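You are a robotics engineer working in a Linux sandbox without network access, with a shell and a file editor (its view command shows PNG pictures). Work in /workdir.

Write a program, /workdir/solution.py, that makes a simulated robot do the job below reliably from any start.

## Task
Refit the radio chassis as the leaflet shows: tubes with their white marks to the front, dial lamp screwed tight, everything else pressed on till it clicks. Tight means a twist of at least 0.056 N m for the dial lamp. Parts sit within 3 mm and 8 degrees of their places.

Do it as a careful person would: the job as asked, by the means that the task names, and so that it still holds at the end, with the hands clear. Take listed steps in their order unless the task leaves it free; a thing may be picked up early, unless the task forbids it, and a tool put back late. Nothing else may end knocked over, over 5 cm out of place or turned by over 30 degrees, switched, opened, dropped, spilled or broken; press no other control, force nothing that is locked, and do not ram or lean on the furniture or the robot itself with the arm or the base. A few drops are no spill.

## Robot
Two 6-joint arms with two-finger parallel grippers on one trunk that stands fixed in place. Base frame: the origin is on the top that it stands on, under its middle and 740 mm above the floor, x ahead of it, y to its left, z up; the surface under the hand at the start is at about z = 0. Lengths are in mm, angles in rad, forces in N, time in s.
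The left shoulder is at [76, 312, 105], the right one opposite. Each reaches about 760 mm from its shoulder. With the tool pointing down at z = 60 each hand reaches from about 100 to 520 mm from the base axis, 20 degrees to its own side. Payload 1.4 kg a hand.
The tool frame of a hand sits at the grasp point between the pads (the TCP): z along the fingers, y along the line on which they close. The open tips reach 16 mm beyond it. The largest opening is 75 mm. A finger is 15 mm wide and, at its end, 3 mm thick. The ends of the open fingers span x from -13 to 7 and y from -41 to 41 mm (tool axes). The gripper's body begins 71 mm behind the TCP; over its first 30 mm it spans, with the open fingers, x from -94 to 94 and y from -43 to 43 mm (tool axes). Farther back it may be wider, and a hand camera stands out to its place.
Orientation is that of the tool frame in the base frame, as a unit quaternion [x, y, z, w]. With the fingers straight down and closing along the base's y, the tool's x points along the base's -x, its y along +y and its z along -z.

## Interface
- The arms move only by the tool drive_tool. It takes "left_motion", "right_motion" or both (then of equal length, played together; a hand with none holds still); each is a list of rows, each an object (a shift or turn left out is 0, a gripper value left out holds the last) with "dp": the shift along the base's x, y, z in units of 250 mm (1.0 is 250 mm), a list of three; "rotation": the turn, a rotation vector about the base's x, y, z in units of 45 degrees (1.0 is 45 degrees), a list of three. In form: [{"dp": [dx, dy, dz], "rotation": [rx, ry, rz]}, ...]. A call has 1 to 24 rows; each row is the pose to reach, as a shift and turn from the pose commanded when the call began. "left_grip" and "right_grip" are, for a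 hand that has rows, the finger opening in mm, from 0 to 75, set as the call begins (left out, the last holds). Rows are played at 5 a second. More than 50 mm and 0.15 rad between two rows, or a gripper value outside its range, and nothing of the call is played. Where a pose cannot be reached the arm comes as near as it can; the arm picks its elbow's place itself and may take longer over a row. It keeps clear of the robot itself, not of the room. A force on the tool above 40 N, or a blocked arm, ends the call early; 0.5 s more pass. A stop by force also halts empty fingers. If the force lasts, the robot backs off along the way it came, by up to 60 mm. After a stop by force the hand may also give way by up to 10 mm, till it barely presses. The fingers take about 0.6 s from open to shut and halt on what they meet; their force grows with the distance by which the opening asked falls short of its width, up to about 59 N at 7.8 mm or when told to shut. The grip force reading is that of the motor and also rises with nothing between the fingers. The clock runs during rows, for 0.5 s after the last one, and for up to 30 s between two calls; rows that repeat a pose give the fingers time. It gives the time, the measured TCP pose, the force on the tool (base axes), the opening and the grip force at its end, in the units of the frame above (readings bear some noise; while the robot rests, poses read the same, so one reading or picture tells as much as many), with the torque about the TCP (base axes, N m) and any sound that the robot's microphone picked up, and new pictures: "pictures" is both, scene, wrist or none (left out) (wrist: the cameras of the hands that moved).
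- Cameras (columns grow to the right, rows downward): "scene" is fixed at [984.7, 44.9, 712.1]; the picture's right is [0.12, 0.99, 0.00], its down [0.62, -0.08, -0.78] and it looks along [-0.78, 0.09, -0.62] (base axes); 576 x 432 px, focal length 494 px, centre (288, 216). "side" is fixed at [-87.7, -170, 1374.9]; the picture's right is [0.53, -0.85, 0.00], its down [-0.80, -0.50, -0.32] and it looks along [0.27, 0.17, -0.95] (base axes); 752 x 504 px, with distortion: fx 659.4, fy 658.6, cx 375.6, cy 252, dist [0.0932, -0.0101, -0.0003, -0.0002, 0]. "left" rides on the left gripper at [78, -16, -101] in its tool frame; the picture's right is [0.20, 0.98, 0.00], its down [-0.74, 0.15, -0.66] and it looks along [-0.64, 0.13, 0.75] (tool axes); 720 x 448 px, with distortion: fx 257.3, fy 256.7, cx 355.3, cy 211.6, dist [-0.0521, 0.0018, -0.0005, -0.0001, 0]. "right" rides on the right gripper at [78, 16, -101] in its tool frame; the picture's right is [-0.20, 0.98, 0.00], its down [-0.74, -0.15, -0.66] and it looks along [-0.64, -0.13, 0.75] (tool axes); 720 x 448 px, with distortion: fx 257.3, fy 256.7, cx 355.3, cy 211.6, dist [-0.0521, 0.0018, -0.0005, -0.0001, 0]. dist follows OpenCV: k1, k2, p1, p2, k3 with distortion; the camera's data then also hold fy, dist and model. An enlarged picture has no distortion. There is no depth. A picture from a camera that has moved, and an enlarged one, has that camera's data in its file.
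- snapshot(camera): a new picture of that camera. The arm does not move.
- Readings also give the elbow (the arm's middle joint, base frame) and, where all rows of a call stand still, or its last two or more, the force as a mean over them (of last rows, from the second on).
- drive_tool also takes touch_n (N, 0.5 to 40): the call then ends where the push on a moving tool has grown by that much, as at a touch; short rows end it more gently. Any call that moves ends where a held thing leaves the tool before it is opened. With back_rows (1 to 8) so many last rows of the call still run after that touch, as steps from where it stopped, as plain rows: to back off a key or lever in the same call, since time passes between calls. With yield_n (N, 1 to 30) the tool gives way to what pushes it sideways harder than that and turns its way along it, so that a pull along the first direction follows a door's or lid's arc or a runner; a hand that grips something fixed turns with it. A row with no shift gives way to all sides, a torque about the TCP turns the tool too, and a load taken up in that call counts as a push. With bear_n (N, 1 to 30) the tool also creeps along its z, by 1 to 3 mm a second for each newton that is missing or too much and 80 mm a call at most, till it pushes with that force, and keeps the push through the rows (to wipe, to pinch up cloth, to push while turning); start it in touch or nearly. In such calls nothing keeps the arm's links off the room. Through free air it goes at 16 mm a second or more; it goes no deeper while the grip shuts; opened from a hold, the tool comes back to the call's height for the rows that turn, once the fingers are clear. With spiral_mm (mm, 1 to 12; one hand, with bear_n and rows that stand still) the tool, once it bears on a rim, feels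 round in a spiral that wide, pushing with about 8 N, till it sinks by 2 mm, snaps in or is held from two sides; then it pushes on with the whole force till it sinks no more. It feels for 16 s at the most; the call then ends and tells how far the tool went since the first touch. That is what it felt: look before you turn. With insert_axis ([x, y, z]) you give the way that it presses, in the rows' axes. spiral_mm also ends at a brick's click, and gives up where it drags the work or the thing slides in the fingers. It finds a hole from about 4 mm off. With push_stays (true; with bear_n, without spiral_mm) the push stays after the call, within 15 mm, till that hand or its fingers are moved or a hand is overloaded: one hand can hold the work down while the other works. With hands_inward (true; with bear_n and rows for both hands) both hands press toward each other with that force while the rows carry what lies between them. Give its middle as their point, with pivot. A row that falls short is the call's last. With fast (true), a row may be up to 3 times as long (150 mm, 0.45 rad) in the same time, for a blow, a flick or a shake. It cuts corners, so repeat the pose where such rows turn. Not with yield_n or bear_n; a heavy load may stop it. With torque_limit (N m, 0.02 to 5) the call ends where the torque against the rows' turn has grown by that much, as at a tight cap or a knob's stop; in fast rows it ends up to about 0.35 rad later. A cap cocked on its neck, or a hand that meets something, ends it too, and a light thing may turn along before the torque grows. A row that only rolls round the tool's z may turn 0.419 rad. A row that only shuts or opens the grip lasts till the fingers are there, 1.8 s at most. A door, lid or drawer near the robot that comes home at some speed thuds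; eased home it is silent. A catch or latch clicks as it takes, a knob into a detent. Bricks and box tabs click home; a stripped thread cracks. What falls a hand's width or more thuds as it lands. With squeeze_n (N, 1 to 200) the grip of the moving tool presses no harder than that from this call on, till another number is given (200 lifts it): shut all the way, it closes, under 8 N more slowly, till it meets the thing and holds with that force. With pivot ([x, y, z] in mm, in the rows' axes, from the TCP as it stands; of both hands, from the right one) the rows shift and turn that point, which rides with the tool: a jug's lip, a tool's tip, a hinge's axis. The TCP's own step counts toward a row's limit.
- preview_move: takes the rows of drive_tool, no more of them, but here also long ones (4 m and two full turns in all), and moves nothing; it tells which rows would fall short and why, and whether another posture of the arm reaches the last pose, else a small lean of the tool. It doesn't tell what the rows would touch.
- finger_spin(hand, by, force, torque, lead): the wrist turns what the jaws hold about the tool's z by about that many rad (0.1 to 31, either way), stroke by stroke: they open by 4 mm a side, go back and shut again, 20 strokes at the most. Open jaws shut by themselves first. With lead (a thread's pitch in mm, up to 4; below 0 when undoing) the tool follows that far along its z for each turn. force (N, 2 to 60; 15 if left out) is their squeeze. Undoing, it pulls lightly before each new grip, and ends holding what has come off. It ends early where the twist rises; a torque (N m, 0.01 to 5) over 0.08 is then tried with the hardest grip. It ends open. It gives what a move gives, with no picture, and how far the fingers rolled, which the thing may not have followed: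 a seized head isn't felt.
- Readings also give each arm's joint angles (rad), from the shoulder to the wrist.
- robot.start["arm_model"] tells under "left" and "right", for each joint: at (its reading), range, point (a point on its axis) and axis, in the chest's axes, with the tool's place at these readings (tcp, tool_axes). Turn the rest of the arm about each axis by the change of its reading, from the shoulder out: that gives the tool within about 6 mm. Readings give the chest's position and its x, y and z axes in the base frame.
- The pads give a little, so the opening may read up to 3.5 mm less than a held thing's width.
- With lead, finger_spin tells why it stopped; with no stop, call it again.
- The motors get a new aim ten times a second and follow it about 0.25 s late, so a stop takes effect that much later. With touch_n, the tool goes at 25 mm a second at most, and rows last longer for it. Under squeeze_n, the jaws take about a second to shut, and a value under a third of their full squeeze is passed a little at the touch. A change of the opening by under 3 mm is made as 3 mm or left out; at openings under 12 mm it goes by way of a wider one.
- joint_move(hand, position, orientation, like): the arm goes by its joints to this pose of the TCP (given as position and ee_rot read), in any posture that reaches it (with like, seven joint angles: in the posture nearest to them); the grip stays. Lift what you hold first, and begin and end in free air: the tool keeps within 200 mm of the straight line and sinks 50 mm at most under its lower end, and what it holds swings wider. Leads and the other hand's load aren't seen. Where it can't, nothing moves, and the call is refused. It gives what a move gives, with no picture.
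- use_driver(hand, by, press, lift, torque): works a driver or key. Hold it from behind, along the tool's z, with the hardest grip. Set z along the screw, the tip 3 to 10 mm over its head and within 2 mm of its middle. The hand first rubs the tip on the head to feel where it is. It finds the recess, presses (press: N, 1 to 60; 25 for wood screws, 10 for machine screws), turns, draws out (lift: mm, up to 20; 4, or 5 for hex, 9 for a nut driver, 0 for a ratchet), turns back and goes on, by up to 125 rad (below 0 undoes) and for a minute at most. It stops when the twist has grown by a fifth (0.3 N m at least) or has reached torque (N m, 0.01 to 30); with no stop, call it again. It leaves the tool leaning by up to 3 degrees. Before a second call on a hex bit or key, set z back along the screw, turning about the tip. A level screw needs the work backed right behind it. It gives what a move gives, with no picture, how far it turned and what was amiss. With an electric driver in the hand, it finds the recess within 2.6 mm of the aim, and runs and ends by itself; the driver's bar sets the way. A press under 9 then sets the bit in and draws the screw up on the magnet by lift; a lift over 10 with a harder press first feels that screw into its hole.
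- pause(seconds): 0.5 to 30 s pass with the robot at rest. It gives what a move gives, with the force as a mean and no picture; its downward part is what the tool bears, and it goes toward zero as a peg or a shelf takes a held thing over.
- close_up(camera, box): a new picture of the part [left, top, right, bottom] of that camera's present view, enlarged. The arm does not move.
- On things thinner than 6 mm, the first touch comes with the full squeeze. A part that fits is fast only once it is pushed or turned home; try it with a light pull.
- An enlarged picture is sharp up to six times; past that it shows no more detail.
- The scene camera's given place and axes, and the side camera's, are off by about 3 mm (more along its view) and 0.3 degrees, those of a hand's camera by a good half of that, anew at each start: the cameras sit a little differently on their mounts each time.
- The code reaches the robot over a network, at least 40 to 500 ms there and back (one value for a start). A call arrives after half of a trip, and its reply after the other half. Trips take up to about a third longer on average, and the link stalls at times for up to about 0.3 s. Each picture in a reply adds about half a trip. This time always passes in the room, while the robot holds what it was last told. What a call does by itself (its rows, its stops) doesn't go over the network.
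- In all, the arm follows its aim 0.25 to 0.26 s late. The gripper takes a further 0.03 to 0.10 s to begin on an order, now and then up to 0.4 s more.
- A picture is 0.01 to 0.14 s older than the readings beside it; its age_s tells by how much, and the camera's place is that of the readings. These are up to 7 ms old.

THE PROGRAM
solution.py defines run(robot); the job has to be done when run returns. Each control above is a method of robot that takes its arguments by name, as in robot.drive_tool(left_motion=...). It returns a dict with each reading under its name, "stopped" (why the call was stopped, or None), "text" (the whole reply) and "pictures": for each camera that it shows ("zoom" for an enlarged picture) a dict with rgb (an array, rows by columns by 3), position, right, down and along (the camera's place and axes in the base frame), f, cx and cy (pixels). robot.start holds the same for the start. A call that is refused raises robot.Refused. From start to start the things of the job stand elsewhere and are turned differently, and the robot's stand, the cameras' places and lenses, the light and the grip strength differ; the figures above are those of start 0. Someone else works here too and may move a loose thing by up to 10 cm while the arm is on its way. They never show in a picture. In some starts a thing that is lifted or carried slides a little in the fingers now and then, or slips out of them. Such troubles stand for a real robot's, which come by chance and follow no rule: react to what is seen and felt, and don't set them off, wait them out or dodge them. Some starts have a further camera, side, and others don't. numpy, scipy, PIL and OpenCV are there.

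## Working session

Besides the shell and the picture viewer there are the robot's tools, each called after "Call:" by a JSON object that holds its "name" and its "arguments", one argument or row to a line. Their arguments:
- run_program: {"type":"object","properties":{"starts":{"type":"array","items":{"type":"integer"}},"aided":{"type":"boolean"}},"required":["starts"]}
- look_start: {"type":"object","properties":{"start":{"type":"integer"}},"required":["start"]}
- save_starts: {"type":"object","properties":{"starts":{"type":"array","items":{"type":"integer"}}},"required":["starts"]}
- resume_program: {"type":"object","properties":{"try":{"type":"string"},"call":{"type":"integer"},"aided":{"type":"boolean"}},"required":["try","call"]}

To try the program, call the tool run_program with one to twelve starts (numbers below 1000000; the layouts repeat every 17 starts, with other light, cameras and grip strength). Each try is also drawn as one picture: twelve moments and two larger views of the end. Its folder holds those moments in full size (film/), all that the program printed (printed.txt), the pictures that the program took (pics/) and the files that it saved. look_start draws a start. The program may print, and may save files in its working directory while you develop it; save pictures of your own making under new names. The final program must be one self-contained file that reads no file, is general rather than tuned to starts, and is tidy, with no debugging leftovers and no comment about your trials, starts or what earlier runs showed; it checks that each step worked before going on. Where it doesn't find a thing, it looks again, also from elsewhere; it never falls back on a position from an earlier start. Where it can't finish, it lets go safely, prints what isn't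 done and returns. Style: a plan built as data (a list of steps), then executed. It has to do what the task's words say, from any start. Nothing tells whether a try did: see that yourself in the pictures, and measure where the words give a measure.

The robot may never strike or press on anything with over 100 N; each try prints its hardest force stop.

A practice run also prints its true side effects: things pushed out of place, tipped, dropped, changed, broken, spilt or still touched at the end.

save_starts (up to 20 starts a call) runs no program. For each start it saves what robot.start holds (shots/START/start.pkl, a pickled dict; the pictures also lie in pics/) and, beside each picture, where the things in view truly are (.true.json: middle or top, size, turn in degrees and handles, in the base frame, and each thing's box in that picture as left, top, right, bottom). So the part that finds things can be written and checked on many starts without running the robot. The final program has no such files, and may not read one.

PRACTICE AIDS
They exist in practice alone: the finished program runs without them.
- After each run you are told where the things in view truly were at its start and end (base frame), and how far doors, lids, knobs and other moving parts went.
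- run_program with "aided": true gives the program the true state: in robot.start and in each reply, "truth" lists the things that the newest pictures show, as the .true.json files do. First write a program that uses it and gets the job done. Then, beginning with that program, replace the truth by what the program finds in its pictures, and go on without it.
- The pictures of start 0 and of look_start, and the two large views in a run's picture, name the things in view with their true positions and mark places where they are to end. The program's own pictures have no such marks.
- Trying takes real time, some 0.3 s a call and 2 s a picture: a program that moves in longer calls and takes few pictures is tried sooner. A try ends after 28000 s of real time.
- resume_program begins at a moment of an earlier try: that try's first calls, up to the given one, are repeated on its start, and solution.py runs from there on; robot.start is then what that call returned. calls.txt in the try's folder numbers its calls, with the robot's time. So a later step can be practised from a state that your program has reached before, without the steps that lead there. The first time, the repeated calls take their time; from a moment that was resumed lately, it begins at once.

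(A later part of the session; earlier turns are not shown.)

```bash
cd /workdir; cat src/30_vision.py src/40_arm.py
```

```text
# ---------------------------------------------------------------- pictures

Fit = namedtuple("Fit", "move information quality count")
SIGHT_STEPS = np.geomspace(1.2, 260, 36)[:, None]


def camera_pose(picture):
    u, _, v = np.linalg.svd(stack(picture["right"], picture["down"], picture["along"]))
    return frame(picture["position"], u @ v)


def sample(image, uv):
    return cv2.remap(image, uv[..., 0].astype(np.float32), uv[..., 1].astype(np.float32), cv2.INTER_LINEAR)


class View:
    """A picture, the pose of its camera, and the part of it that the robot hides."""

    def __init__(self, picture, pose):
        self.pose, self.rgb = pose, picture["rgb"]
        self.focal = np.array([picture["f"], picture.get("fy", picture["f"])], float)
        self.centre = np.array([picture["cx"], picture["cy"]]) - 0.5
        self.lens = np.array(picture.get("dist", np.zeros(5)), float)
        self.blind = np.zeros(self.rgb.shape[:2], np.uint8)
        self.cast = np.zeros(3)  # what the camera adds to every tone
        self.posture = None  # the arm that took it, its joint angles and their strain

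    def moved(self, pose):
        view = copy(self)
        view.pose = pose
        return view

    @lru_cache(3)
    def gradient(self):
        tone = cv2.GaussianBlur(np.sqrt(self.rgb.astype(np.float32) / 255 + 0.03), (0, 0), 0.8)
        return [cv2.Sobel(tone, cv2.CV_32F, *way) / 8 for way in ((1, 0), (0, 1))]

    def tones(self, points):
        """The redness, yellowness and lightness of the picture at these points."""
        uv = self.project(points.reshape(-1, 3))
        rgb = [ndimage.map_coordinates(self.rgb[..., i], uv.T[::-1], float, 1) for i in range(3)]
        red, green, blue = np.log(np.array(rgb) + 8)
        return stack(red - green, 2 * green - red - blue, (red + green + blue) / 3).reshape(points.shape) - self.cast

    def pixels(self, local):
        x, y = np.moveaxis((local[..., :2] / np.maximum(local[..., 2:], 1e-3)).clip(-2.1, 2.1), -1, 0)
        k1, k2, p1, p2, k3 = self.lens
        r = x * x + y * y
        scale = 1 + r * (k1 + r * (k2 + r * k3))
        return np.stack([x * scale + 2 * p1 * x * y + p2 * (r + 2 * x * x),
                         y * scale + 2 * p2 * x * y + p1 * (r + 2 * y * y)], -1) * self.focal + self.centre

    def project(self, points):
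        return self.pixels(apply(inverse(self.pose), points))

    def shows(self, points, uv=None):
        """Which points fall on the picture, clear of the robot."""
        uv = self.project(points) if uv is None else uv
        size = np.array(self.blind.shape[::-1])
        i = uv.astype(int).clip(0, size - 1)
        ahead = (points - origin(self.pose)) @ self.pose[:3, 2] > 15
        return ahead & ((uv > 3) & (uv < size - 4)).all(-1) & (self.blind[i[..., 1], i[..., 0]] == 0)

    def sees(self, points, bodies):
        """Which points are shown and hidden by none of the bodies."""
        seen = self.shows(points)
        sight = origin(self.pose) - points[seen]
        steps = np.minimum(SIGHT_STEPS, norm(sight)[:, None, None])
        seen[seen] = distance_to(bodies, points[seen, None] + unit(sight)[:, None] * steps, 1).min(1) > -0.45
        return seen

    def hide(self, hulls, margin=5):
        """Leave the convex hulls of these point sets out of every measurement."""
        mask = np.zeros_like(self.blind)
        for points in hulls:
            local = apply(inverse(self.pose), points)
            local = local[local[:, 2] > 2]
            if len(local) > 2:
                hull = cv2.convexHull((local[:, :2] / local[:, 2:]).astype(np.float32))[:, 0]
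                outline = np.linspace(hull, np.roll(hull, -1, 0), 12, axis=1).reshape(-1, 2)
                cv2.fillPoly(mask, [self.pixels(stack(*outline.T, 1)).astype(np.int32)], 1)
        self.blind |= cv2.dilate(mask, np.ones((2 * margin + 1,) * 2, np.uint8))

    def normals(self, points, tangents):
        uv = self.project(points)
        along = unit(self.project(points + 0.2 * tangents) - uv)
        return uv, along[..., ::-1] * (-1, 1)

    @lru_cache(4)
    def edge_maps(self, blur):
        """For eight directions, how much more edge there is at each pixel than around it."""
        (gx, gy), maps = self.gradient(), []
        for a in np.arange(8) * np.pi / 8:
            c, s = np.float32(np.cos(a)), np.float32(np.sin(a))
            edge = np.maximum(norm(gx * c + gy * s) - norm(gy * c - gx * s), 0) ** 2
            edge = cv2.dilate(edge / (edge + 0.03 ** 2), np.ones((3, 3)))
            maps.append(cv2.GaussianBlur(edge, (0, 0), blur) - cv2.GaussianBlur(edge, (0, 0), 6 + 2 * blur))
        return np.array(maps, np.float16)

    def edge_peaks(self, uv, normal, reach):
        """Places and strengths of the edges met along each normal."""
        along = np.arange(-reach, reach + 0.25, 0.5)
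        gx, gy = (sample(g, uv[:, None] + normal[:, None] * along[:, None]) for g in self.gradient())
        c, s = normal[:, 0, None, None], normal[:, 1, None, None]
        edge = np.maximum(norm(gx * c + gy * s) - norm(gy * c - gx * s), 0)
        before, here, after = edge[:, :-2], edge[:, 1:-1], edge[:, 2:]
        peak = (here >= before) & (here > after)
        place = along[1:-1] + peak * 0.25 * (before - after) / np.minimum(before + after - 2 * here, -1e-9)
        return place, peak * here ** 2 / (here ** 2 + 0.025 ** 2)


def edge_scores(view, shape, poses, blur=1.2, thin=1):
    """For each pose, the sum of the edge evidence on the shape's outline and the number of points shown."""
    maps, totals, counts = view.edge_maps(blur), [], []
    size = np.array(view.blind.shape[::-1])
    for batch in np.array_split(poses, 1 + len(poses) * (len(shape.creases) + len(shape.walls)) // (thin * 100000)):
        points, tangents, facing = shape.edges(origin(inverse(batch) @ view.pose), thin)
        points = apply(batch, points)
        uv, normal = view.normals(points, rotate(batch, tangents))
        shown = facing & view.shows(points, uv)
        i = np.rint(uv).astype(int).clip(0, size - 1)
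        way = np.rint(np.arctan2(normal[..., 1], normal[..., 0]) * 8 / np.pi).astype(int) % 8
        totals.append((maps[way, i[..., 1], i[..., 0]] * shown).sum(-1, dtype=float))
        counts.append(shown.sum(-1))
    return np.concatenate(totals), np.concatenate(counts)


def register(views, bodies, others, about, prior, widths=(4, 2.5, 1.5, 1, 0.8)):
    """The small joint motion of the bodies that lays their edges on those of the views.

    The prior is the information matrix of that motion about the given point.
    """
    def edges(view, move):
        found = []
        for body in bodies:
            pose = move @ body.pose
            points, tangents, facing = body.shape.edges(origin(inverse(pose) @ view.pose))
            found.append((apply(pose, points), rotate(pose, tangents), facing))
        return [np.concatenate(column) for column in zip(*found)]

    move, total, visible = np.eye(4), np.zeros(6), []
    for view in views:
        points, _, facing = edges(view, move)
        facing[facing] = view.sees(points[facing], [*bodies, *others])
        visible.append(facing)
    for width in widths:
        rows = []
        for view, seen in zip(views, visible):
            points, tangents, facing = edges(view, move)
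            keep = seen & facing & view.shows(points)
            if keep.any():
                points = points[keep]
                uv, normal = view.normals(points, tangents[keep])
                slope = stack(*[((view.project(points + 0.01 * e) - uv) * normal).sum(1) * 100 for e in np.eye(3)])
                rows.append((np.c_[slope, np.cross(points - about, slope)],
                             *view.edge_peaks(uv, normal, 3 * width + 1)))
        if not rows:
            return Fit(np.eye(4), np.zeros((6, 6)), 0.0, 0)
        jacobian, place, strength = (np.vstack(column) for column in zip(*rows))
        step = np.zeros(6)
        for _ in range(6):
            belief = strength * np.exp(-0.5 * ((place - (jacobian @ step)[:, None]) / width) ** 2)
            support = belief.sum(1)
            aim = (belief * place).sum(1) / (support + 1e-9)
            weight = support / (support + 0.15)
            weighted = jacobian.T * weight / (2 * width) ** 2
            information = weighted @ jacobian
            step = np.linalg.solve(information + prior, weighted @ aim - prior @ total)
        move, total = motion(step, about) @ move, total + step
    return Fit(move, information, weight.mean(), len(weight))


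def certainty(*deviations, axes=None):
    """The information matrix for these standard deviations, along the axes of a pose if one is given."""
    information = np.diag(1 / np.square(np.array(deviations, float)))
    if axes is None:
        return information
    turned = np.kron(np.eye(2), axes[:3, :3])
    return turned @ information @ turned.T
# ---------------------------------------------------------------- arm geometry

SIDES = {"left": 1, "right": -1}
HAND_DOWN = np.diag([-1.0, 1, -1, 1])
FLANGE_TO_TCP = shift(44, 0, 166.25)
JOINT_LOW = np.array([-2.58, -1.536, -1.536, -3.107, -1.536, -2.059])
JOINT_HIGH = np.array([2.58, 2.059, 1.483, -0.035, 1.536, 2.059])
STRETCHED = -46 * DEG  # beyond this elbow angle the arm follows badly
STIFFNESS = np.array([80, 80, 80, 10, 10, 10.0])  # N m / rad
LINK_MASSES = np.array([1.2, 0.9, 0.45, 0.4, 0.6])  # kg, from the upper arm to the hand
JOINT_AXES = [(2, 1), (1, 1), (1, 1), (1, 1), (0, -1), (2, -1)]  # column of each link frame, and sign


def link_frames(q):
    """The frames of the six links and of the tool, from the foot of the arm at shoulder height."""
    q = np.moveaxis(q, -1, 0)
    steps = [turn("z", q[0]), shift(x=20) @ turn("y", q[1]), shift(z=264) @ turn("y", q[2]),
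             shift(245, 0, 60) @ turn("y", q[3]), shift(z=-74) @ turn("x", -q[4]), turn("z", -q[5]),
             HAND_DOWN @ FLANGE_TO_TCP]
    for i in range(1, 7):
        steps[i] = steps[i - 1] @ steps[i]
    return steps


def joint_axes(frames):
    return np.stack([sign * f[..., :3, column] for f, (column, sign) in zip(frames, JOINT_AXES)], -2)


def jacobian(q, point):
    """How a point that rides with the tool moves with each joint; the point is in the tool's frame."""
    frames = link_frames(q)
    at = origin(frames[6] @ shift(*np.moveaxis(point, -1, 0)))
    return np.cross(joint_axes(frames), at[..., None, :] - np.stack([origin(f) for f in frames[:6]], -2))


def solve_joints(tool):
    """The elbow-up joint angles for a tool pose; the elbow is straight where the arm is too short."""
    wrist = tool @ inverse(FLANGE_TO_TCP) @ HAND_DOWN
    x, y, z = np.moveaxis(origin(wrist), -1, 0)
    swing = np.arctan2(y, x)
    wrist = turn("z", -swing) @ wrist
    tilt, pitch = np.arcsin(wrist[..., 1, 2].clip(-1, 1)), np.arctan2(wrist[..., 0, 2], wrist[..., 2, 2])
    roll = -heading(turn("x", tilt) @ turn("y", -pitch) @ wrist)
    out, up, forearm = np.hypot(x, y) - 20 + 74 * np.sin(pitch), z + 74 * np.cos(pitch), np.hypot(245, 60)
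    cosine = (out ** 2 + up ** 2 - 264 ** 2 - forearm ** 2) / (2 * 264 * forearm)
    bend = np.arccos(cosine.clip(-1, 1))
    shoulder = np.arctan2(out, up) - np.arctan2(forearm * np.sin(bend), 264 + forearm * np.cos(bend))
    elbow = bend - np.arctan2(245, 60)
    return stack(swing, shoulder, elbow, pitch - shoulder - elbow, tilt, roll)


def joint_room(q):
    return np.minimum(q - JOINT_LOW, JOINT_HIGH - q).min(-1)


def gravity_torques(q):
    frames = link_frames(q)
    joints, axes = np.stack([origin(f) for f in frames[:6]], -2), joint_axes(frames)
    middles = np.stack([joints[..., 1:3, :].mean(-2), joints[..., 2:4, :].mean(-2), joints[..., 3:5, :].mean(-2),
                        joints[..., 4, :], joints[..., 4, :] + 70 * frames[6][..., :3, 2]], -2)
    borne = np.triu(np.ones((6, 5)), -1) * LINK_MASSES * 9.81e-3
    moment = borne @ middles - borne.sum(1)[:, None] * joints
    return moment[..., 0] * axes[..., 1] - moment[..., 1] * axes[..., 0]


class ArmModel:
    """Where the tool and its camera truly are for given motor readings, learnt from pictures.

    The terms: joint offsets, bending under load, backlash, the arm's foot, the camera's mount.
    """

    USUAL = np.r_[np.zeros(6), 0.0005, 0.0007, 0.0007, 0.005, 0.009, 0.006,
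                  0.0025, 0.0015, 0.0015, 0.001, 0.001, 0.0013, np.zeros(12)]
    SPREAD = np.r_[np.full(6, 0.03), 0.0003, 0.0005, 0.0007, 0.002, 0.004, 0.004, np.full(6, 0.001),
                   10, 10, 6, np.full(3, 0.02), np.full(3, 1.7), np.full(3, 0.003)]

    def __init__(self, side, mount):
        self.foot, self.mount = shift(60, 300 * SIDES[side], 105), mount
        self.forget()

    def forget(self):
        self.terms, self.covariance, self.fixes = self.USUAL.copy(), np.diag(self.SPREAD ** 2), []

    def base(self, terms):
        return self.foot @ motion(terms[..., 18:24], np.zeros(3))

    @staticmethod
    def joint_errors(q, strain, terms):
        load = gravity_torques(q) + strain
        return terms[..., :6] + terms[..., 6:12] * load + terms[..., 12:18] * np.tanh(load / 0.1)

    def tool(self, q, strain=0, terms=None):
        terms = self.terms if terms is None else terms
        return self.base(terms) @ link_frames(q + self.joint_errors(q, strain, terms))[6]

    def camera_mount(self, terms=None):
        return self.mount @ motion((self.terms if terms is None else terms)[..., 24:], np.zeros(3))

    def joints(self, tool, strain=0):
        """The readings at which the tool truly has this pose, and their room to the joint limits."""
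        true = solve_joints(inverse(self.base(self.terms)) @ tool)
        q = true - self.joint_errors(true, strain, self.terms)
        return q, np.minimum(np.minimum(joint_room(q), joint_room(true)), q[..., 2] - STRETCHED)

    def linearised(self, q, strain):
        """The camera poses at these readings and how they change with each term."""
        terms = (self.terms + np.vstack([0 * self.SPREAD, 0.01 * np.diag(self.SPREAD)]))[:, None]
        cameras = self.tool(q, strain, terms) @ self.camera_mount(terms)
        return cameras[0], np.moveaxis(difference(cameras[0], cameras[1:]), 0, -1) * 100 / self.SPREAD

    def noise(self, camera):
        """The covariance of what the model cannot explain of a camera pose."""
        lever = np.eye(6)
        lever[:3, 3:] = np.cross(np.eye(3), origin(camera) - origin(camera @ inverse(self.mount))).T
        return lever @ np.diag([0.5 ** 2] * 3 + [0.002 ** 2] * 3) @ lever.T

    def uncertainty(self, q, strain):
        cameras, slopes = self.linearised(q[None], strain[None])
        return slopes[0] @ self.covariance @ slopes[0].T + self.noise(cameras[0])

    def learn(self, q, strain, camera, information):
        weight = np.linalg.inv(np.linalg.inv(information + certainty(*[50] * 3, *[0.3] * 3)) + self.noise(camera))
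        self.fixes.append((q, strain, camera, weight))
        q, strain, seen, weight = (np.array(column) for column in zip(*self.fixes))
        for round_ in range(3):
            cameras, slopes = self.linearised(q, strain)
            miss = difference(cameras, seen)
            trust = 1 / (1 + np.einsum("ni,nij,nj->n", miss, weight, miss) / 25)
            trust[-1] = trust[-1] if round_ else 1.0
            weighted = np.swapaxes(slopes, 1, 2) @ (weight * trust[:, None, None])
            self.covariance = np.linalg.inv((weighted @ slopes).sum(0) + certainty(*self.SPREAD))
            self.terms = self.terms + self.covariance @ (
                (weighted @ miss[..., None]).sum(0)[:, 0] + (self.USUAL - self.terms) / self.SPREAD ** 2)


# ---------------------------------------------------------------- hand geometry (tool frame)

# Cuts through a finger: z, least x, inner and outer y beyond the half opening.
FINGER = np.array([(16, -5, 0, 3), (-7, -25, 0, 7.5), (-27, -43, 1, 14), (-47, -70, 2, 26), (-63, -97, 2, 28)])
FINGER_EDGE = 7.0


def box_points(low, high, step):
    points = stack(*grid(*[np.linspace(a, b, 2 + int((b - a) / step)) for a, b in zip(low, high)]))
    return points[(np.isclose(points, low) | np.isclose(points, high)).any(-1)]


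@lru_cache(16)
def finger_points(opening):
    points = []
    for z in (16, 12, 7, 1, -7, -17, -27, -37, -47, -55, -63):
        back, inner, outer = (np.interp(-z, -FINGER[:, 0], column) for column in FINGER.T[1:])
        x, y, sign = grid(np.linspace(back, FINGER_EDGE, 2 + int((FINGER_EDGE - back) / (9 - z / 4))),
                          (inner, outer), (-1, 1))
        points.append(stack(x, sign * (opening / 2 + y), z))
    return np.vstack(points)


def palm_points(side):
    y = -16 * SIDES[side]
    return np.vstack([box_points((-97, -43, -87), (5, 43, -64), 16),
                      box_points((-73, -28, -190), (-17, 28, -95), 30),
                      box_points((-17, y - 8, -126), (66, y + 8, -108), 20),
                      box_points((64, y - 19, -125), (102, y + 19, -87), 20)])


def hand_hulls(opening):
    """Convex pieces that cover what the hand's own camera sees of the hand."""
    fingers = [np.array([(x, sign * (opening / 2 + y), z + 1) for z, back, inner, outer in FINGER
                         for x in (back, FINGER_EDGE + 1) for y in (inner, outer)]) for sign in (1, -1)]
    half = max(45, opening / 2 + 28)
    return fingers + [stack(*grid((-97, 7), (-half, half), (-62, -88))),
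                      stack(*grid((-75, -12), (-32, 32), (-80, -170)))]
```

```bash
cd /workdir; cat src/50_motion.py src/60_world.py src/63_locate.py
```

```text
# ---------------------------------------------------------------- moving an arm

FAST, BRISK, SLOW = 1.0, 0.4, 0.12  # shares of the longest row
ROW_SHIFT, ROW_TURN = 40.0, 0.115
LEAD = np.array([(-0.42, -1.3, -1.3, -0.7, -0.6, -0.5), (0.42, 1.05, 0.95, 0.8, 0.6, 0.5)]) * DEG


class Setback(Exception):
    """A move did not go as planned; the step starts again from what is seen."""


class Link:
    """The robot, its latest readings and what it has heard."""

    def __init__(self, robot):
        self.robot, self.readings, self.sounds = robot, robot.start, ""

    def call(self, control, **arguments):
        try:
            reply = getattr(self.robot, control)(**arguments)
        except self.robot.Refused as refusal:
            raise Setback(f"{control} was refused: {refusal}") from refusal
        self.readings = {**self.readings, **reply}
        self.sounds += str(reply.get("heard", ""))
        return reply


def deflection(q, point, force):
    """How far beyond q the soft joints must aim to press with this force at a point of the tool's frame."""
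    return jacobian(q, point) @ np.asarray(force, float) / (1000 * STIFFNESS)


class Arm:
    def __init__(self, link, side):
        self.link, self.side = link, side
        self.aim, self.rest = self.q, np.array([0.95 * SIDES[side], -0.45, 0.1, -0.25, 0, 0])
        foot = shift(60, 300 * SIDES[side], 105)
        camera = camera_pose(link.readings["pictures"][side])
        self.model = ArmModel(side, inverse(foot @ link_frames(self.q)[6]) @ camera)
        self.lead = LEAD.copy()  # by how much each joint must aim ahead, backwards and forwards, to move
        self.trim = np.eye(4)  # what the last picture showed to be left of the model's error
        self.palm = palm_points(side)
        self.robot = Body(robot_shape(SIDES[side]), np.eye(4))
        self.load, self.grasp = None, None  # the held part, and the tool's pose in its frame

    def read(self, name):
        return np.array(self.link.readings[f"{self.side}_{name}"], float)

    @property
    def q(self):
        q = self.read("joint angles")[[0, 1, 3, 4, 5, 6]] - np.array([0, 0, 1, 1, 1, 0]) * np.pi / 2
        return q * (-1, 1, 1, 1, -1, -1) if self.side == "left" else q

    @property
    def opening(self):
        return float(self.read("grip_width"))

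    @property
    def empty(self):
        return self.opening < 8

    @property
    def parked(self):
        return np.abs(self.q - self.rest).max() < 0.1

    @property
    def strain(self):
        return STIFFNESS * (self.q - self.aim)

    @property
    def tool(self):
        return self.trim @ self.model.tool(self.q, self.strain)

    @property
    def tip(self):
        """The lower end of the held part, in the tool's frame."""
        return origin(inverse(self.grasp))

    def solve(self, tool):
        return self.model.joints(inverse(self.trim) @ tool)

    def joints(self, tool):
        return self.model.joints(inverse(self.trim) @ tool, self.strain)[0]

    def clearance(self, q, bodies, opening, grasp=None, enough=17):
        """How far the hand, the forearm and the load stay from the bodies, beyond what each needs."""
        tools, joints = self.trim @ self.model.tool(q), [origin(f) for f in link_frames(q)[2:5]]
        pieces = [(apply(tools, finger_points(opening)), 1.5), (apply(tools, self.palm), 5)]
        if grasp is not None:
            pieces.append((apply(tools @ inverse(grasp), self.load.shape.skin(12)), 0))
        shares = np.array([(0.5, 0.5, 0), (0.25, 0.75, 0), (0, 1, 0), (0, 0.5, 0.5), (0, 0, 1)])
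        pieces.append((apply(self.model.base(self.model.terms), shares @ np.stack(joints, -2)), 42))
        return np.min([distance_to([*bodies, self.robot], points, need + enough).min(-1) - need
                       for points, need in pieces], 0)

    def commanded(self, q):
        return self.model.foot @ link_frames(q)[6]

    def play(self, aims, grip=None, **options):
        """Send joint aims as rows of the tool's pose."""
        aims = np.clip(aims, JOINT_LOW + 0.005, JOINT_HIGH - 0.005)
        aims = self.split(np.vstack([self.aim, aims]))
        for first in range(0, len(aims), 24):
            batch = aims[first:first + 24]
            steps = difference(self.commanded(self.aim), self.commanded(batch))
            arguments = {f"{self.side}_motion": [
                {"dp": (step[:3] / 250).tolist(), "rotation": (step[3:] / (45 * DEG)).tolist()} for step in steps]}
            if grip is not None:
                arguments[f"{self.side}_grip"] = float(grip)
            reply = self.link.call("drive_tool", **arguments, **options)
            self.aim = self.q if reply["stopped"] else batch[-1]
            if self.load:
                self.load.pose = self.tool @ inverse(self.grasp)
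            if reply["stopped"]:
                raise Setback(reply["stopped"])
        return reply

    def split(self, aims):
        """The aims after the first, with more put in wherever a row would be too long."""
        tools = self.commanded(aims)
        steps = difference(tools[:-1], tools[1:])
        counts = np.ceil(np.maximum(norm(steps[:, :3]) / 47, norm(steps[:, 3:]) / 0.14) + 1e-6).astype(int)
        return np.vstack([np.linspace(a, b, n + 1)[1:] for a, b, n in zip(aims, aims[1:], counts)])

    def paced(self, path, pace):
        """Points of a dense joint path, one for each row, starting and ending gently."""
        tools = self.commanded(path)
        steps = difference(tools[:-1], tools[1:])
        cost = np.maximum(norm(steps[:, :3]) / ROW_SHIFT, norm(steps[:, 3:]) / ROW_TURN) / pace
        done = np.r_[0, np.cumsum(cost + 1e-9)]
        ramp = np.ones(int(np.ceil(done[-1] + (1 if pace > BRISK else 0))))
        ramp[[0, -1]] = 0.5 if pace > BRISK else 1
        marks = np.cumsum(ramp) / ramp.sum() * done[-1]
        return stack(*[np.interp(marks, done, column) for column in path.T])

    def leading(self, q, way):
        """The aim at which the joints come to q when they move this way."""
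        return q + self.lead.mean(0) + way * (self.lead[1] - self.lead[0]) / 2

    def follow(self, legs, pace, **options):
        """Move along dense joint paths, aiming ahead of them by what friction takes."""
        rows = np.vstack([self.paced(leg, pace) for leg in legs])
        way = np.clip(np.diff(np.vstack([legs[0][:1], rows]), axis=0) / (0.03 * DEG), -1, 1)
        aims = self.leading(rows, way)
        return self.play(np.vstack([aims, aims[-1]]), **options)

    def line(self, *tools, pace=BRISK):
        shares = np.linspace(0, 1, 20)
        self.follow([self.joints(blend(a, b, shares)) for a, b in zip((self.tool, *tools), tools)], pace)

    def rise(self, height):
        self.line(shift(z=height) @ self.tool)

    def resync(self):
        """Make the commanded pose known again after a control that moves the arm by itself."""
        aim = self.leading(self.q, 0)
        pose = self.commanded(aim)
        self.link.call("joint_move", hand=self.side, position=origin(pose).tolist(),
                       orientation=Rotation.from_matrix(pose[:3, :3]).as_quat().tolist(),
                       like=self.read("joint angles").tolist())
        self.aim = aim

    def grip(self, opening, rows=1, **options):
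        return self.play(np.array([self.aim] * rows), grip=opening, **options)

    def align(self, point, target, tolerance, tries=6):
        """Bring a point of the tool's frame over the target with the joints that have the least friction."""
        for attempt in range(tries + 1):
            miss = (target - apply(self.tool, point))[:2]
            if norm(miss) < tolerance or attempt == tries:
                return norm(miss)
            levers = jacobian(self.q, point)[:, :2] * np.array([1, 0, 0, 1, 1, 0])[:, None]
            change = np.linalg.lstsq(levers.T, miss, rcond=None)[0]
            change *= np.abs(change) * norm(levers) > 0.2
            self.play(np.array([self.leading(self.q + change, np.sign(change))] * 2))

    def sink(self, point, height):
        """Lower a point of the tool's frame to this height with the shoulder alone."""
        way = np.array([0, 1, 0, 0, 0, 0])
        change = way * (height - apply(self.tool, point)[2]) / jacobian(self.q, point)[1, 2]
        return self.ease(self.leading(self.q + change, way))

    def press(self, tool, force):
        """Aim for this pose and bear on the held part's lower end with this force."""
        q = self.joints(tool)
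        return self.ease(q + self.lead.mean(0) + deflection(q, self.tip, force))

    def relax(self):
        return self.ease(self.leading(self.q, 0))

    def ease(self, aim):
        return self.play(np.vstack([np.linspace(self.aim, aim, 4)[1:], aim, aim]))
# ---------------------------------------------------------------- what is known of the table


class Part(Body):
    def __init__(self, kind, pose):
        super().__init__(PART_SHAPES[kind], pose)
        self.kind, self.spec = kind, KINDS[kind]
        self.views = []  # recent pictures of it where it is now
        self.inspected, self.inspections = False, 0  # whether and how often it has just been seen from close by
        self.keyed = False  # its pose also tells where its mark is
        self.fitted = False

    @property
    def middle(self):
        return apply(self.pose, np.array([0, 0, self.shape.high[2] / 2]))


class World:
    def __init__(self):
        not_found_yet = shift(x=5000)
        self.board, self.chassis, self.leaflet = (
            Body(shape(), not_found_yet) for shape in (board_shape, chassis_shape, leaflet_shape))
        self.robot = [Body(robot_shape(side), np.eye(4)) for side in SIDES.values()]
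        self.radio, self.parts = [self.board, self.chassis], []
        self.failed_tools = []  # arms and poses of their tools that have not worked

    @property
    def fixtures(self):
        return [self.board, self.chassis, self.leaflet]

    def bodies(self, without=None):
        return self.fixtures + [part for part in self.parts if part is not without]

    def loose(self, kind=None):
        return [part for part in self.parts if not part.fitted and kind in (None, part.kind)]

    def missing(self, kind):
        return KINDS[kind].count - sum(part.kind == kind for part in self.parts)

    def seat(self, kind, place):
        return self.chassis.pose @ shift(*place, KINDS[kind].seat)

    def floor(self, x, y):
        """The height of the table or of the fixture on it."""
        points = stack(x, y, 110)
        for _ in range(12):
            points[..., 2] -= distance_to(self.fixtures, points)
        return points[..., 2]

    def freedom(self, part, slack):
        """How closely the place where a part rests ties its pose, as an information matrix."""
        if lean(part.pose) < 6 * DEG:
            x, y, z = apply(part.pose, part.shape.skin(8)).T
            floor = self.floor(x, y)
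            if np.ptp(floor) < 1 or floor.min() > z.min() + 5:
                return certainty(slack, slack, 0.3, 0.004, 0.004, 0.001)
        return certainty(slack, slack, 0.5 * slack, *[0.04 * slack] * 3)

    def free_spots(self, part, radius, step):
        """Points of the table or the felt with a level and empty circle around them."""
        x, y = grid(np.arange(110, 500, step), np.arange(-480, 600, step))
        a = spread(0, 2 * np.pi, 0.8)
        around = self.floor(x[:, None] + radius * np.cos(a), y[:, None] + radius * np.sin(a))
        spots = stack(x, y, around.mean(1))
        above = distance_to(self.bodies(part), spots + (0, 0, radius + 5))
        level = (np.ptp(around, axis=1) < 1) & (spots[:, 2] < FELT + 1) & (above > radius + 4)
        return spots[level]

    def upright_rests(self, part):
        if part.kind in RACK_HOLES:
            holes = [self.board.pose @ shift(*at, 12) for at in RACK_HOLES[part.kind]]
            others = [other for other in self.parts if other is not part]
            return [hole for hole in holes if distance_to(others, origin(hole) + (0, 0, 25)) > 15]
        return list(shift(*self.free_spots(part, 30, 60).T))

    def lying_rests(self, part):
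        radius, length = part.shape.high[[0, 2]]
        spots = self.free_spots(part, 52, 45)
        spots = spots[np.argsort(norm(spots - (280, 0.6 * part.middle[1], 0)))][:24:3]
        return [shift(*spot + (0, 0, radius)) @ turn("z", yaw) @ turn("y", 90 * DEG) @ shift(z=-length / 2)
                for spot in spots for yaw in spread(0, 2 * np.pi, 45 * DEG)]
# ---------------------------------------------------------------- finding the board, the chassis and the leaflet


def flattened(pose):
    return shift(*origin(pose)[:2]) @ turn("z", heading(pose))


def locate(views, shapes, guess, ranges, step):
    """The pose on the table, within these ranges of x, y and turn, at which the shapes' edges show best."""
    for blur, thin in ((3, 5), (1.5, 2)):
        x, y, yaw = grid(*[spread(-half, half, s) for half, s in zip(ranges, (step, step, step / 260))])
        poses = guess @ shift(x, y) @ turn("z", yaw)
        guess = poses[sum(edge_scores(view, shape, poses, blur, thin)[0] for view in views for shape in shapes).argmax()]
        ranges, step = (1.5 * step, 1.5 * step, 1.5 * step / 260), step / 3
    return guess


def settle(views, body, others, slack=5):
    """Fit a thing that stands on the table to the pictures."""
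    fit = register(views, [body], others, origin(body.pose), certainty(slack, slack, 1, 0.002, 0.002, slack / 200))
    body.pose = flattened(fit.move @ body.pose)
    return fit


def locate_radio(view, world):
    """Find the board and the chassis in a fixed camera's picture; tell how well they fit."""
    board, chassis = world.board, world.chassis
    board.pose = locate([view], [board.shape, chassis.shape], shift(350, 0), (170, 350, 0.3), 10)
    settle([view], board, [])
    chassis.pose = locate([view], [chassis.shape], board.pose, (100, 110, 0.25), 7)
    fit = register([view], [chassis], [], origin(view.pose), certainty(5, 5, 5, 0.006, 0.006, 0.006))
    view.pose = inverse(fit.move) @ view.pose
    return min(settle([view], chassis, []).quality, settle([view], board, [chassis]).quality)
```

```bash
cd /workdir; cat src/62_search.py src/65_plan.py
```

```text
# ---------------------------------------------------------------- finding parts in pictures

CELL = 5.0
TABLE_X, TABLE_Y = np.arange(10, 720, CELL), np.arange(-640, 740, CELL)
GOOD_FIT = 0.48
AROUND = spread(0, 2 * np.pi, 3 * DEG)


def colour_shares(tones, colour):
    """How likely the tones are of this colour, and how likely of the table, the felt or the wood."""
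    def likelihood(name):
        mean, deviation = COLOURS[name]
        return np.exp(-0.5 * norm((tones - mean) / deviation) ** 2) / np.prod(deviation)

    own, plain = likelihood(colour), sum(likelihood(name) for name in ("table", "felt", "wood"))
    return own / (own + plain + 10), plain / (own + plain + 10)


def on_ring(part, radius, height, angles):
    points = stack(radius * np.cos(angles), radius * np.sin(angles), height)
    return apply(part.pose, points.reshape(-1, 3)).reshape(points.shape)


def colour_contrast(views, part, bodies):
    """How much more of the part's colour lies inside its outline than just outside."""
    inside, outside = [np.zeros(10)], [np.zeros(10)]
    skin = apply(part.pose, part.shape.skin(4))
    for view in views:
        corners = skin[cv2.convexHull(np.float32(view.project(skin)), returnPoints=False)[:, 0]]
        spokes = np.linspace(corners, np.roll(corners, 1, 0), 3, endpoint=False).reshape(-1, 3) - part.middle
        for found, spoke in ((inside, 0.3 * spokes), (inside, 0.8 * spokes), (outside, spokes + 3.5 * unit(spokes))):
            points = part.middle + spoke
            found.append(colour_shares(view.tones(points[view.sees(points, bodies)]), part.spec.colour)[0])
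    return np.concatenate(inside).mean() - np.concatenate(outside).mean()


def shade_contrast(views, part, bodies):
    """How much darker the part is where it should be, if its ends are the right way round."""
    found = [np.zeros(30)]
    for view in views:
        for pair in part.spec.shades:
            points = np.array([on_ring(part, *ring, AROUND) for ring in pair])
            sight = unit(origin(view.pose) - points[1])
            facing = (sight * unit(points[1] - on_ring(part, 0, pair[1][1], AROUND))).sum(1) > 0.5
            seen = facing & view.sees(points[0], [part, *bodies]) & view.sees(points[1], bodies)
            found.append(np.diff(view.tones(points)[:, seen, 2], axis=0)[0])
    return np.concatenate(found).mean()


def read_mark(views, part, bodies):
    """By what angle a tube's white mark is off its -x side, and how sure that is."""
    angles, flank = np.arange(-180, 180) * DEG, 11
    radius, height = np.array(part.spec.mark).T[..., None]
    total, weight = np.zeros(len(angles)), np.zeros(len(angles))
    for view in views:
        fit = register([view], [part], bodies, part.middle, certainty(1, 1, 0.3, 0.003, 0.003, 0.001), (1.5, 1, 0.8))
        points = on_ring(Body(part.shape, fit.move @ part.pose), radius, height, angles + np.pi)
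        eye = origin(inverse(part.pose) @ view.pose)
        frontal = np.maximum(np.cos(angles + np.pi - np.arctan2(eye[1], eye[0])) - 0.55, 0) / 0.45
        sharp = view.focal[0] / norm(eye) * min(1, 2 * norm(eye[:2]) / norm(eye))
        light = ndimage.uniform_filter1d(view.tones(points)[..., 2], 7, mode="wrap")
        ridge = light - (np.roll(light, flank, 1) + np.roll(light, -flank, 1)) / 2
        seen = view.sees(points.reshape(-1, 3), bodies).reshape(light.shape) * frontal * sharp ** 2
        total, weight = total + (seen * ridge).mean(0), weight + seen.mean(0)
    score = total / (weight + 0.1)
    near = (score.argmax() + np.arange(-6, 7)) % len(angles)
    peak = np.maximum(score[near] - 0.6 * score.max(), 1e-9)
    return wrap(angles[near[6]] + peak @ np.arange(-6, 7) * DEG / peak.sum()), total[near[6]] * (score.max() > 0.3)


class Search:
    """Looks for loose parts all over the table: colours suggest places, outlines decide."""

    def __init__(self, world, views):
        self.world, self.views = world, views
        x, y = grid(TABLE_X, TABLE_Y)
        self.floor = stack(x, y, world.floor(x, y))
        self.cells = self.floor + (0, 0, 14)
        self.weights, self.tones = np.zeros((len(views), len(x))), np.zeros((len(views), len(x), 3))
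        usual = np.where(self.floor[:, 2:] < 1, COLOURS["table"][0], COLOURS["felt"][0])
        for view, weight, tones in zip(views, self.weights, self.tones):
            away = norm(self.cells - origin(view.pose))
            seen = (away < 560) & (self.floor[:, 2] < PLATE + 2)
            seen[seen] = view.sees(self.cells[seen], world.bodies() + world.robot)
            plain = seen & (self.floor[:, 2] < FELT + 1)
            if plain.sum() > 300:
                cast = view.cast + np.median(view.tones(self.cells[plain]) - usual[plain], 0)
                view.cast = cast.clip((-0.1, -0.1, -0.5), (0.1, 0.1, 0.5))
            weight[seen], tones[seen] = (300 / np.maximum(away[seen], 180)) ** 3, view.tones(self.cells[seen])

    def votes(self, colour, radius):
        """How well each cell suits the middle of a patch of this colour with plain surroundings."""
        def blurred(values, width):
            return ndimage.gaussian_filter(values.reshape(len(TABLE_X), -1), width / CELL).ravel()

        free = distance_to(self.world.bodies() + self.world.robot, self.cells, 6) > 5
        weights = free * (self.floor[:, 2] < FELT + 1) * self.weights / (self.weights.sum(0) + 0.1)
        own, plain = ((share * weights).sum(0) for share in colour_shares(self.tones, colour))
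        surround = blurred(plain, 2.5 * radius) / (blurred(weights.sum(0), 2.5 * radius) + 0.02)
        return blurred(own, 0.5 * radius) * np.clip(3 * surround - 0.9, 0, 1)

    def best_views(self, point):
        weights = self.weights[:, norm(self.cells[:, :2] - point[:2]) < 25].mean(1)
        return [self.views[i] for i in np.argsort(-weights)[:4] if weights[i] > 0.2 * weights.max()]

    def judge(self, kind, pose):
        """Fit a part to the pictures from this pose on, and score the result."""
        part, others = Part(kind, pose), self.world.bodies() + self.world.robot
        part.views = self.best_views(part.middle)
        fit = register(part.views, [part], others, part.middle, self.world.freedom(part, 4), (4, 2.5, 1.5, 1))
        part.pose, support = fit.move @ pose, fit.quality * fit.count / (fit.count + 6)
        if support < GOOD_FIT:
            return 0, part
        colour, shade = colour_contrast(part.views, part, others), shade_contrast(part.views, part, others)
        return support + 0.4 * colour + 0.5 * np.clip(shade, -0.2, 0.2) + 0.03 * min(part.pose[2, 2], 0), part

    def in_racks(self, kind, count):
        holes = [self.world.board.pose @ shift(*at, 12) for at in RACK_HOLES.get(kind, [])]
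        return [self.judge(kind, hole) for hole in holes if distance_to(self.world.parts, origin(hole) + (0, 0, 25)) > 5]

    def around(self, kind, cells):
        """The best fit of the part with its middle over one of these cells."""
        shape, views = PART_SHAPES[kind], self.best_views(self.cells[cells].mean(0))
        tilts = (0, 90, 180) if np.ptp(self.floor[cells, 2]) < 2 else (0, 28, 90, 180)
        turns = np.vstack([turn("z", spread(0, 2 * np.pi, 14 / (1 + shape.high[2] * np.sin(tilt)))) @ turn("y", tilt)
                           for tilt in np.array(tilts) * DEG]) @ shift(z=-shape.high[2] / 2)
        turns = shift(z=-apply(turns, shape.skin(4))[..., 2].min(1)) @ turns
        poses = (shift(*self.floor[cells].T)[:, None] @ turns).reshape(-1, 4, 4)
        totals, counts = sum((np.array(edge_scores(view, shape, poses, 2, 2)) for view in views), np.zeros((2, 1)))
        scores, found = totals / (counts + 10 * len(views) + 1) + np.zeros(len(poses)), []
        for _ in range(4):
            best = poses[scores.argmax()]
            found.append(self.judge(kind, best))
            scores[poses[:, :3, 2] @ best[:3, 2] > np.cos(25 * DEG)] = -np.inf
        return max(found, key=lambda candidate: candidate[0])

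    def on_table(self, kind, count):
        radius, _, length = PART_SHAPES[kind].high
        votes, found = self.votes(KINDS[kind].colour, radius), []
        for _ in range(count + 3):
            if votes.max() < 0.2:
                break
            away = norm(self.cells[:, :2] - self.cells[votes.argmax(), :2])
            score, part = self.around(kind, np.flatnonzero((away < length / 2 + 6) & (votes > 0.4 * votes.max())))
            votes[(away < radius + 5) | (score > 0) & (distance_to([part], self.cells, 11) < 10)] = 0
            found += [(score, part)] * bool(score > GOOD_FIT + 0.15)
        return found

    def find(self, kind, count):
        """Add up to so many parts of this kind to the world; tell how many are still missing."""
        for candidates in (self.in_racks, self.on_table):
            for score, part in sorted(candidates(kind, count) if count else [], key=lambda found: -found[0]):
                if count and score and distance_to(self.world.parts, part.middle) > 5:
                    self.world.parts.append(part)
                    count -= 1
        return count

    def again(self, part):
        """Find a known part anew close to where it was; tell whether it is there."""
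        self.world.parts.remove(part)
        cells = np.flatnonzero(norm(self.cells[:, :2] - part.middle[:2]) < 13)
        (kept, same), (score, other) = self.judge(part.kind, part.pose), self.around(part.kind, cells)
        self.world.parts.append(part)
        if kept + 0.05 > score:
            score, part.pose = kept, same.pose
        else:
            part.pose, part.keyed = other.pose, False
        return score > GOOD_FIT + 0.07

    def confirms(self, part):
        """False if the views show a part's place well and the part is not in it."""
        views = [view for view in self.views if norm(origin(view.pose) - part.middle) < 380]
        fit = register(views, [part], self.world.bodies(part) + self.world.robot, part.middle,
                       self.world.freedom(part, 3), (3, 2, 1.5, 1))
        return fit.quality > 0.35 or fit.count < 30

    def worth_a_look(self, kinds, near, tried):
        """A point where a missing part's colour shows, or else one that the views have not shown well."""
        lack = (self.floor[:, 2] < PLATE + 2) / (1 + (2 * self.weights.sum(0)) ** 2)
        lack = ndimage.gaussian_filter(lack.reshape(len(TABLE_X), -1), 45 / CELL, mode="constant").ravel()
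        appeal = 0.6 * lack / (1 + norm(self.cells[:, :2] - near[:2]) / 200)
        appeal += np.max([self.votes(KINDS[kind].colour, PART_SHAPES[kind].high[0]) for kind in kinds], 0)
        for point in tried:
            appeal *= 1 - 0.75 * np.exp(-(norm(self.cells - point) / 70) ** 2)
        return self.cells[appeal.argmax()]
# ---------------------------------------------------------------- choosing grasps and paths

PITCHES = np.arange(-140, 141, 10) * DEG  # between the tool and the part's axis; above 0 the camera sees its side
SPINS = np.arange(24) * 15 * DEG
FINGER_GAP = 5  # room between an open finger and the part
CARRY_COST = 4.0
PUSHES = (6, 12, 18, 24, 30)

Carry = namedtuple("Carry", "arm hold grasp goal final cost")


@lru_cache(None)
def grasps(kind):
    """The tool's poses in a part's frame, by hold, pitch and spin."""
    height, depth, _ = np.array(KINDS[kind].holds).T[:, :, None, None]
    return turn("z", SPINS) @ shift(z=height) @ turn("y", -PITCHES[:, None]) @ HAND_DOWN @ shift(z=-depth)


def lift_of(part, pose):
    """How far above this pose the part, or the open hand around it, starts and ends a journey."""
    if lean(pose) > 45 * DEG:
        return 42
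    on_chassis = origin(pose)[2] > PLATE - 3
    return max(part.shape.high[2] - part.spec.holds[0][0] + 25, on_chassis * (part.spec.gates[0] + 20 - origin(pose)[2]))


def hand_costs(arm, world, part, poses, holding, opening, push=0):
    """How awkward it is to hold the part at these poses with these grasps; infinite where it cannot be done."""
    tools = poses @ holding
    lift = lift_of(part, poses.reshape(-1, 4, 4)[0])
    (q, _), room = arm.model.joints(shift(z=[[0], [lift]]) @ tools)
    pressing = q + deflection(q, origin(inverse(holding)), (0, 0, -push))
    room = np.minimum(room.min(0), joint_room(pressing) + 0.04)
    usable = (room > (0.01 if arm.load else 0.04)) & (tools[:, 2, 2] < -0.3)
    costs = np.where(usable, 0.5 * (1 + tools[:, 2, 2]) + (np.maximum(0.25 - room, 0) / 0.2) ** 2, np.inf)
    if usable.any():
        gap = arm.clearance(q[usable], world.bodies(part), opening, enough=7)
        costs[usable] += np.where(gap > (-3 if arm.load else 0), 2 * (np.maximum(7 - gap, 0) / 7) ** 2, np.inf)
    for other, tool in world.failed_tools:
        miss = difference(tool, tools)
        costs += 3 * (other is arm) * (norm(miss[:, :3]) < 30) * (norm(miss[:, 3:]) < 25 * DEG)
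    return costs


def grasp_costs(arm, world, part, pose, seating=False):
    """The cost of each grasp of the part at this pose, by hold, pitch and spin."""
    table = grasps(part.kind)
    costs = np.full(table.shape[:3], np.inf)
    for hold, (_, _, width) in enumerate(part.spec.holds):
        down = (pose @ table[hold])[..., 2, 2] < -0.3
        costs[hold][down] = 0.2 * hold + hand_costs(
            arm, world, part, pose, table[hold][down], width + 2 * FINGER_GAP, seating * PUSHES[-1])
    return costs + seating * ((PITCHES[:, None] - 15 * DEG) / (25 * DEG)) ** 2


def plan_carry(arms, world, part, seat):
    """The next carry that brings the part to its seat, straight or by way of places to take it anew."""
    def costs(pose, seating=False):
        """By the part's turn about its own axis, then arm, hold, pitch and spin."""
        table = np.array([grasp_costs(arm, world, part, pose, seating) for arm in arms], np.float32)
        return np.stack([np.roll(table, -k, -1) for k in range(len(SPINS))])

    picking = costs(part.pose)[0]
    placing = costs(seat, True)[:1 if part.keyed else None]
    onward, goals = placing.min(0), seat @ turn("z", SPINS[placing.argmin(0)])
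    final = np.full(onward.shape, origin(seat)[2] > RACK)
    for carries, rests in enumerate([world.upright_rests, world.lying_rests, world.upright_rests], 1):
        if np.isinf(picking).all() or (picking + onward).min() < CARRY_COST * carries + 2:
            break
        before, rests = onward.copy(), rests(part)
        detours = [(norm(origin(rest) - part.middle) + norm(origin(rest) - origin(seat))) / 1000 for rest in rests]
        for tried, i in enumerate(np.argsort(detours)):
            table = costs(rests[i])
            table += (table + before).min((1, 2, 3, 4), keepdims=True) + CARRY_COST + detours[i]
            better = table.min(0) < onward
            onward[better], final[better] = table.min(0)[better], False
            goals[better] = rests[i] @ turn("z", SPINS[table.argmin(0)[better]])
            if (picking + onward).min() < CARRY_COST * carries + 1 + 0.1 * tried:
                break
    total = picking + onward
    best = np.unravel_index(total.argmin(), total.shape)
    return Carry(arms[best[0]], part.spec.holds[best[1]], grasps(part.kind)[best[1:]], goals[best], final[best],
                 total[best])


def replan_carry(world, carry):
    """The carry, with another goal if it has none or the part has slid so that its goal is out of reach."""
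    arm, part, spins = carry.arm, carry.arm.load, turn("z", SPINS)

    def choices():
        if carry.goal is not None:
            yield carry.goal[None], carry.final
        if carry.final and not part.keyed:
            yield carry.goal @ spins, True
        for rests in (world.upright_rests, world.lying_rests):
            for rest in sorted(rests(part), key=lambda rest: norm(origin(rest) - part.middle)):
                yield rest @ spins, False

    for goals, final in choices():
        costs = hand_costs(arm, world, part, goals, arm.grasp, carry.hold[2] + 2 * FINGER_GAP, final * PUSHES[-1])
        if np.isfinite(costs.min()):
            return carry._replace(goal=goals[costs.argmin()], final=final)
    raise Setback(f"there is no place in reach for the {part.spec.name}")


def plan_twist(arms, world, part):
    """The arm and the grasp along the part's axis that leave the wrist the most room to roll both ways."""
    holding, options = grasps(part.kind)[-1, np.abs(PITCHES).argmin()], []
    for arm in arms:
        costs = hand_costs(arm, world, part, part.pose, holding, part.spec.holds[-1][2] + 2 * FINGER_GAP)
        costs += np.abs(arm.model.joints(part.pose @ holding)[0][:, 5])
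        options.append(Carry(arm, part.spec.holds[-1], holding[costs.argmin()], part.pose, True, costs.min()))
    return min(options, key=lambda carry: carry.cost)


def plan_path(arm, bodies, goal, opening):
    """Straight legs in joint space from where the arm is to the goal, as clear of everything as can be."""
    start, grasp = arm.q, arm.grasp if arm.load else None

    def ways_out(q):
        up, back = grid((30, 70, 120, 180), (0, 70))
        moves = shift(-back * np.cos(q[0]), -back * np.sin(q[0]), up)
        lifted = arm.solve(moves @ arm.trim @ arm.model.tool(q))[0]
        return [q, *lifted.clip(JOINT_LOW + 0.03, JOINT_HIGH - 0.03), np.r_[q[0], arm.rest[1:5], q[5]]]

    def dense(a, b):
        return np.linspace(a, b, 2 + int(np.abs(b - a) @ (500, 450, 400, 300, 230, 110) / 14))

    ends = np.array([start, goal])
    end_points, end_gaps = origin(arm.model.tool(ends)), arm.clearance(ends, bodies, opening, grasp)

    @lru_cache(None)
    def shortfall(i, j):
        path = dense(stops[i], stops[j])
        away = norm(origin(arm.model.tool(path))[:, None] - end_points)
        wanted = np.minimum((end_gaps - 2 + 0.25 * away).min(1), 16)
        return max(0, (wanted - arm.clearance(path, bodies, opening, grasp)).max())

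    stops = ways_out(start) + ways_out(goal)
    count = len(stops) // 2
    routes = [[(a, b) for a, b in ((0, i), (i, count + j), (count + j, count)) if a != b]
              for i in range(count) for j in range(count)]
    routes.sort(key=lambda route: sum(len(dense(stops[a], stops[b])) + 3 for a, b in route))
    route = next((route for route in routes if not any(shortfall(*leg) for leg in route)), None)
    route = route or min(routes, key=lambda route: max(shortfall(*leg) for leg in route))
    if max(shortfall(*leg) for leg in route) > 12:
        raise Setback("there is no free path")
    return [dense(stops[a], stops[b]) for a, b in route]


def plan_viewpoint(arm, bodies, unseen, target, distance, way, earlier):
    """The cost and the joint angles of a look at the target about this way, unlike the earlier views."""
    bearing, tilt, roll, scale = grid(spread(0, 2 * np.pi, 0.5), np.arange(0, 61, 12) * DEG,
                                      spread(0, 2 * np.pi, 0.4), (0.8, 1, 1.25))
    tools = turn("z", bearing) @ turn("y", -tilt) @ turn("z", roll - bearing) @ HAND_DOWN
    cameras = tools @ arm.model.camera_mount()
    sight = rotate(cameras, unit(np.array([[0, -0.35, 1]])))[:, 0]
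    tools[:, :3, 3] = target - distance * scale[:, None] * sight - origin(cameras)
    q, room = arm.model.joints(tools)
    cost = 3 * (1 - sight @ unit(np.array(way))) + np.abs(scale - 1) + 0.15 * np.abs(q - arm.q).max(1)
    for view in earlier:
        cost += 1.5 * np.exp(-(norm(unit(target - origin(view.pose)) - sight) / 0.35) ** 2)
    best = np.argsort(np.where(room > 0.08, cost, np.inf))[:min(300, (room > 0.08).sum())]
    if len(best):
        rays = target - sight[best, None] * np.linspace(0.2 * distance, 0.8 * distance, 16)[:, None]
        free = arm.clearance(q[best], [*bodies, *unseen], 75) > 15
        free &= distance_to([*bodies, arm.robot], rays, 4).min(1) > 3
        if free.any():
            return cost[best[free][0]], q[best[free][0]]
    return np.inf, None
```

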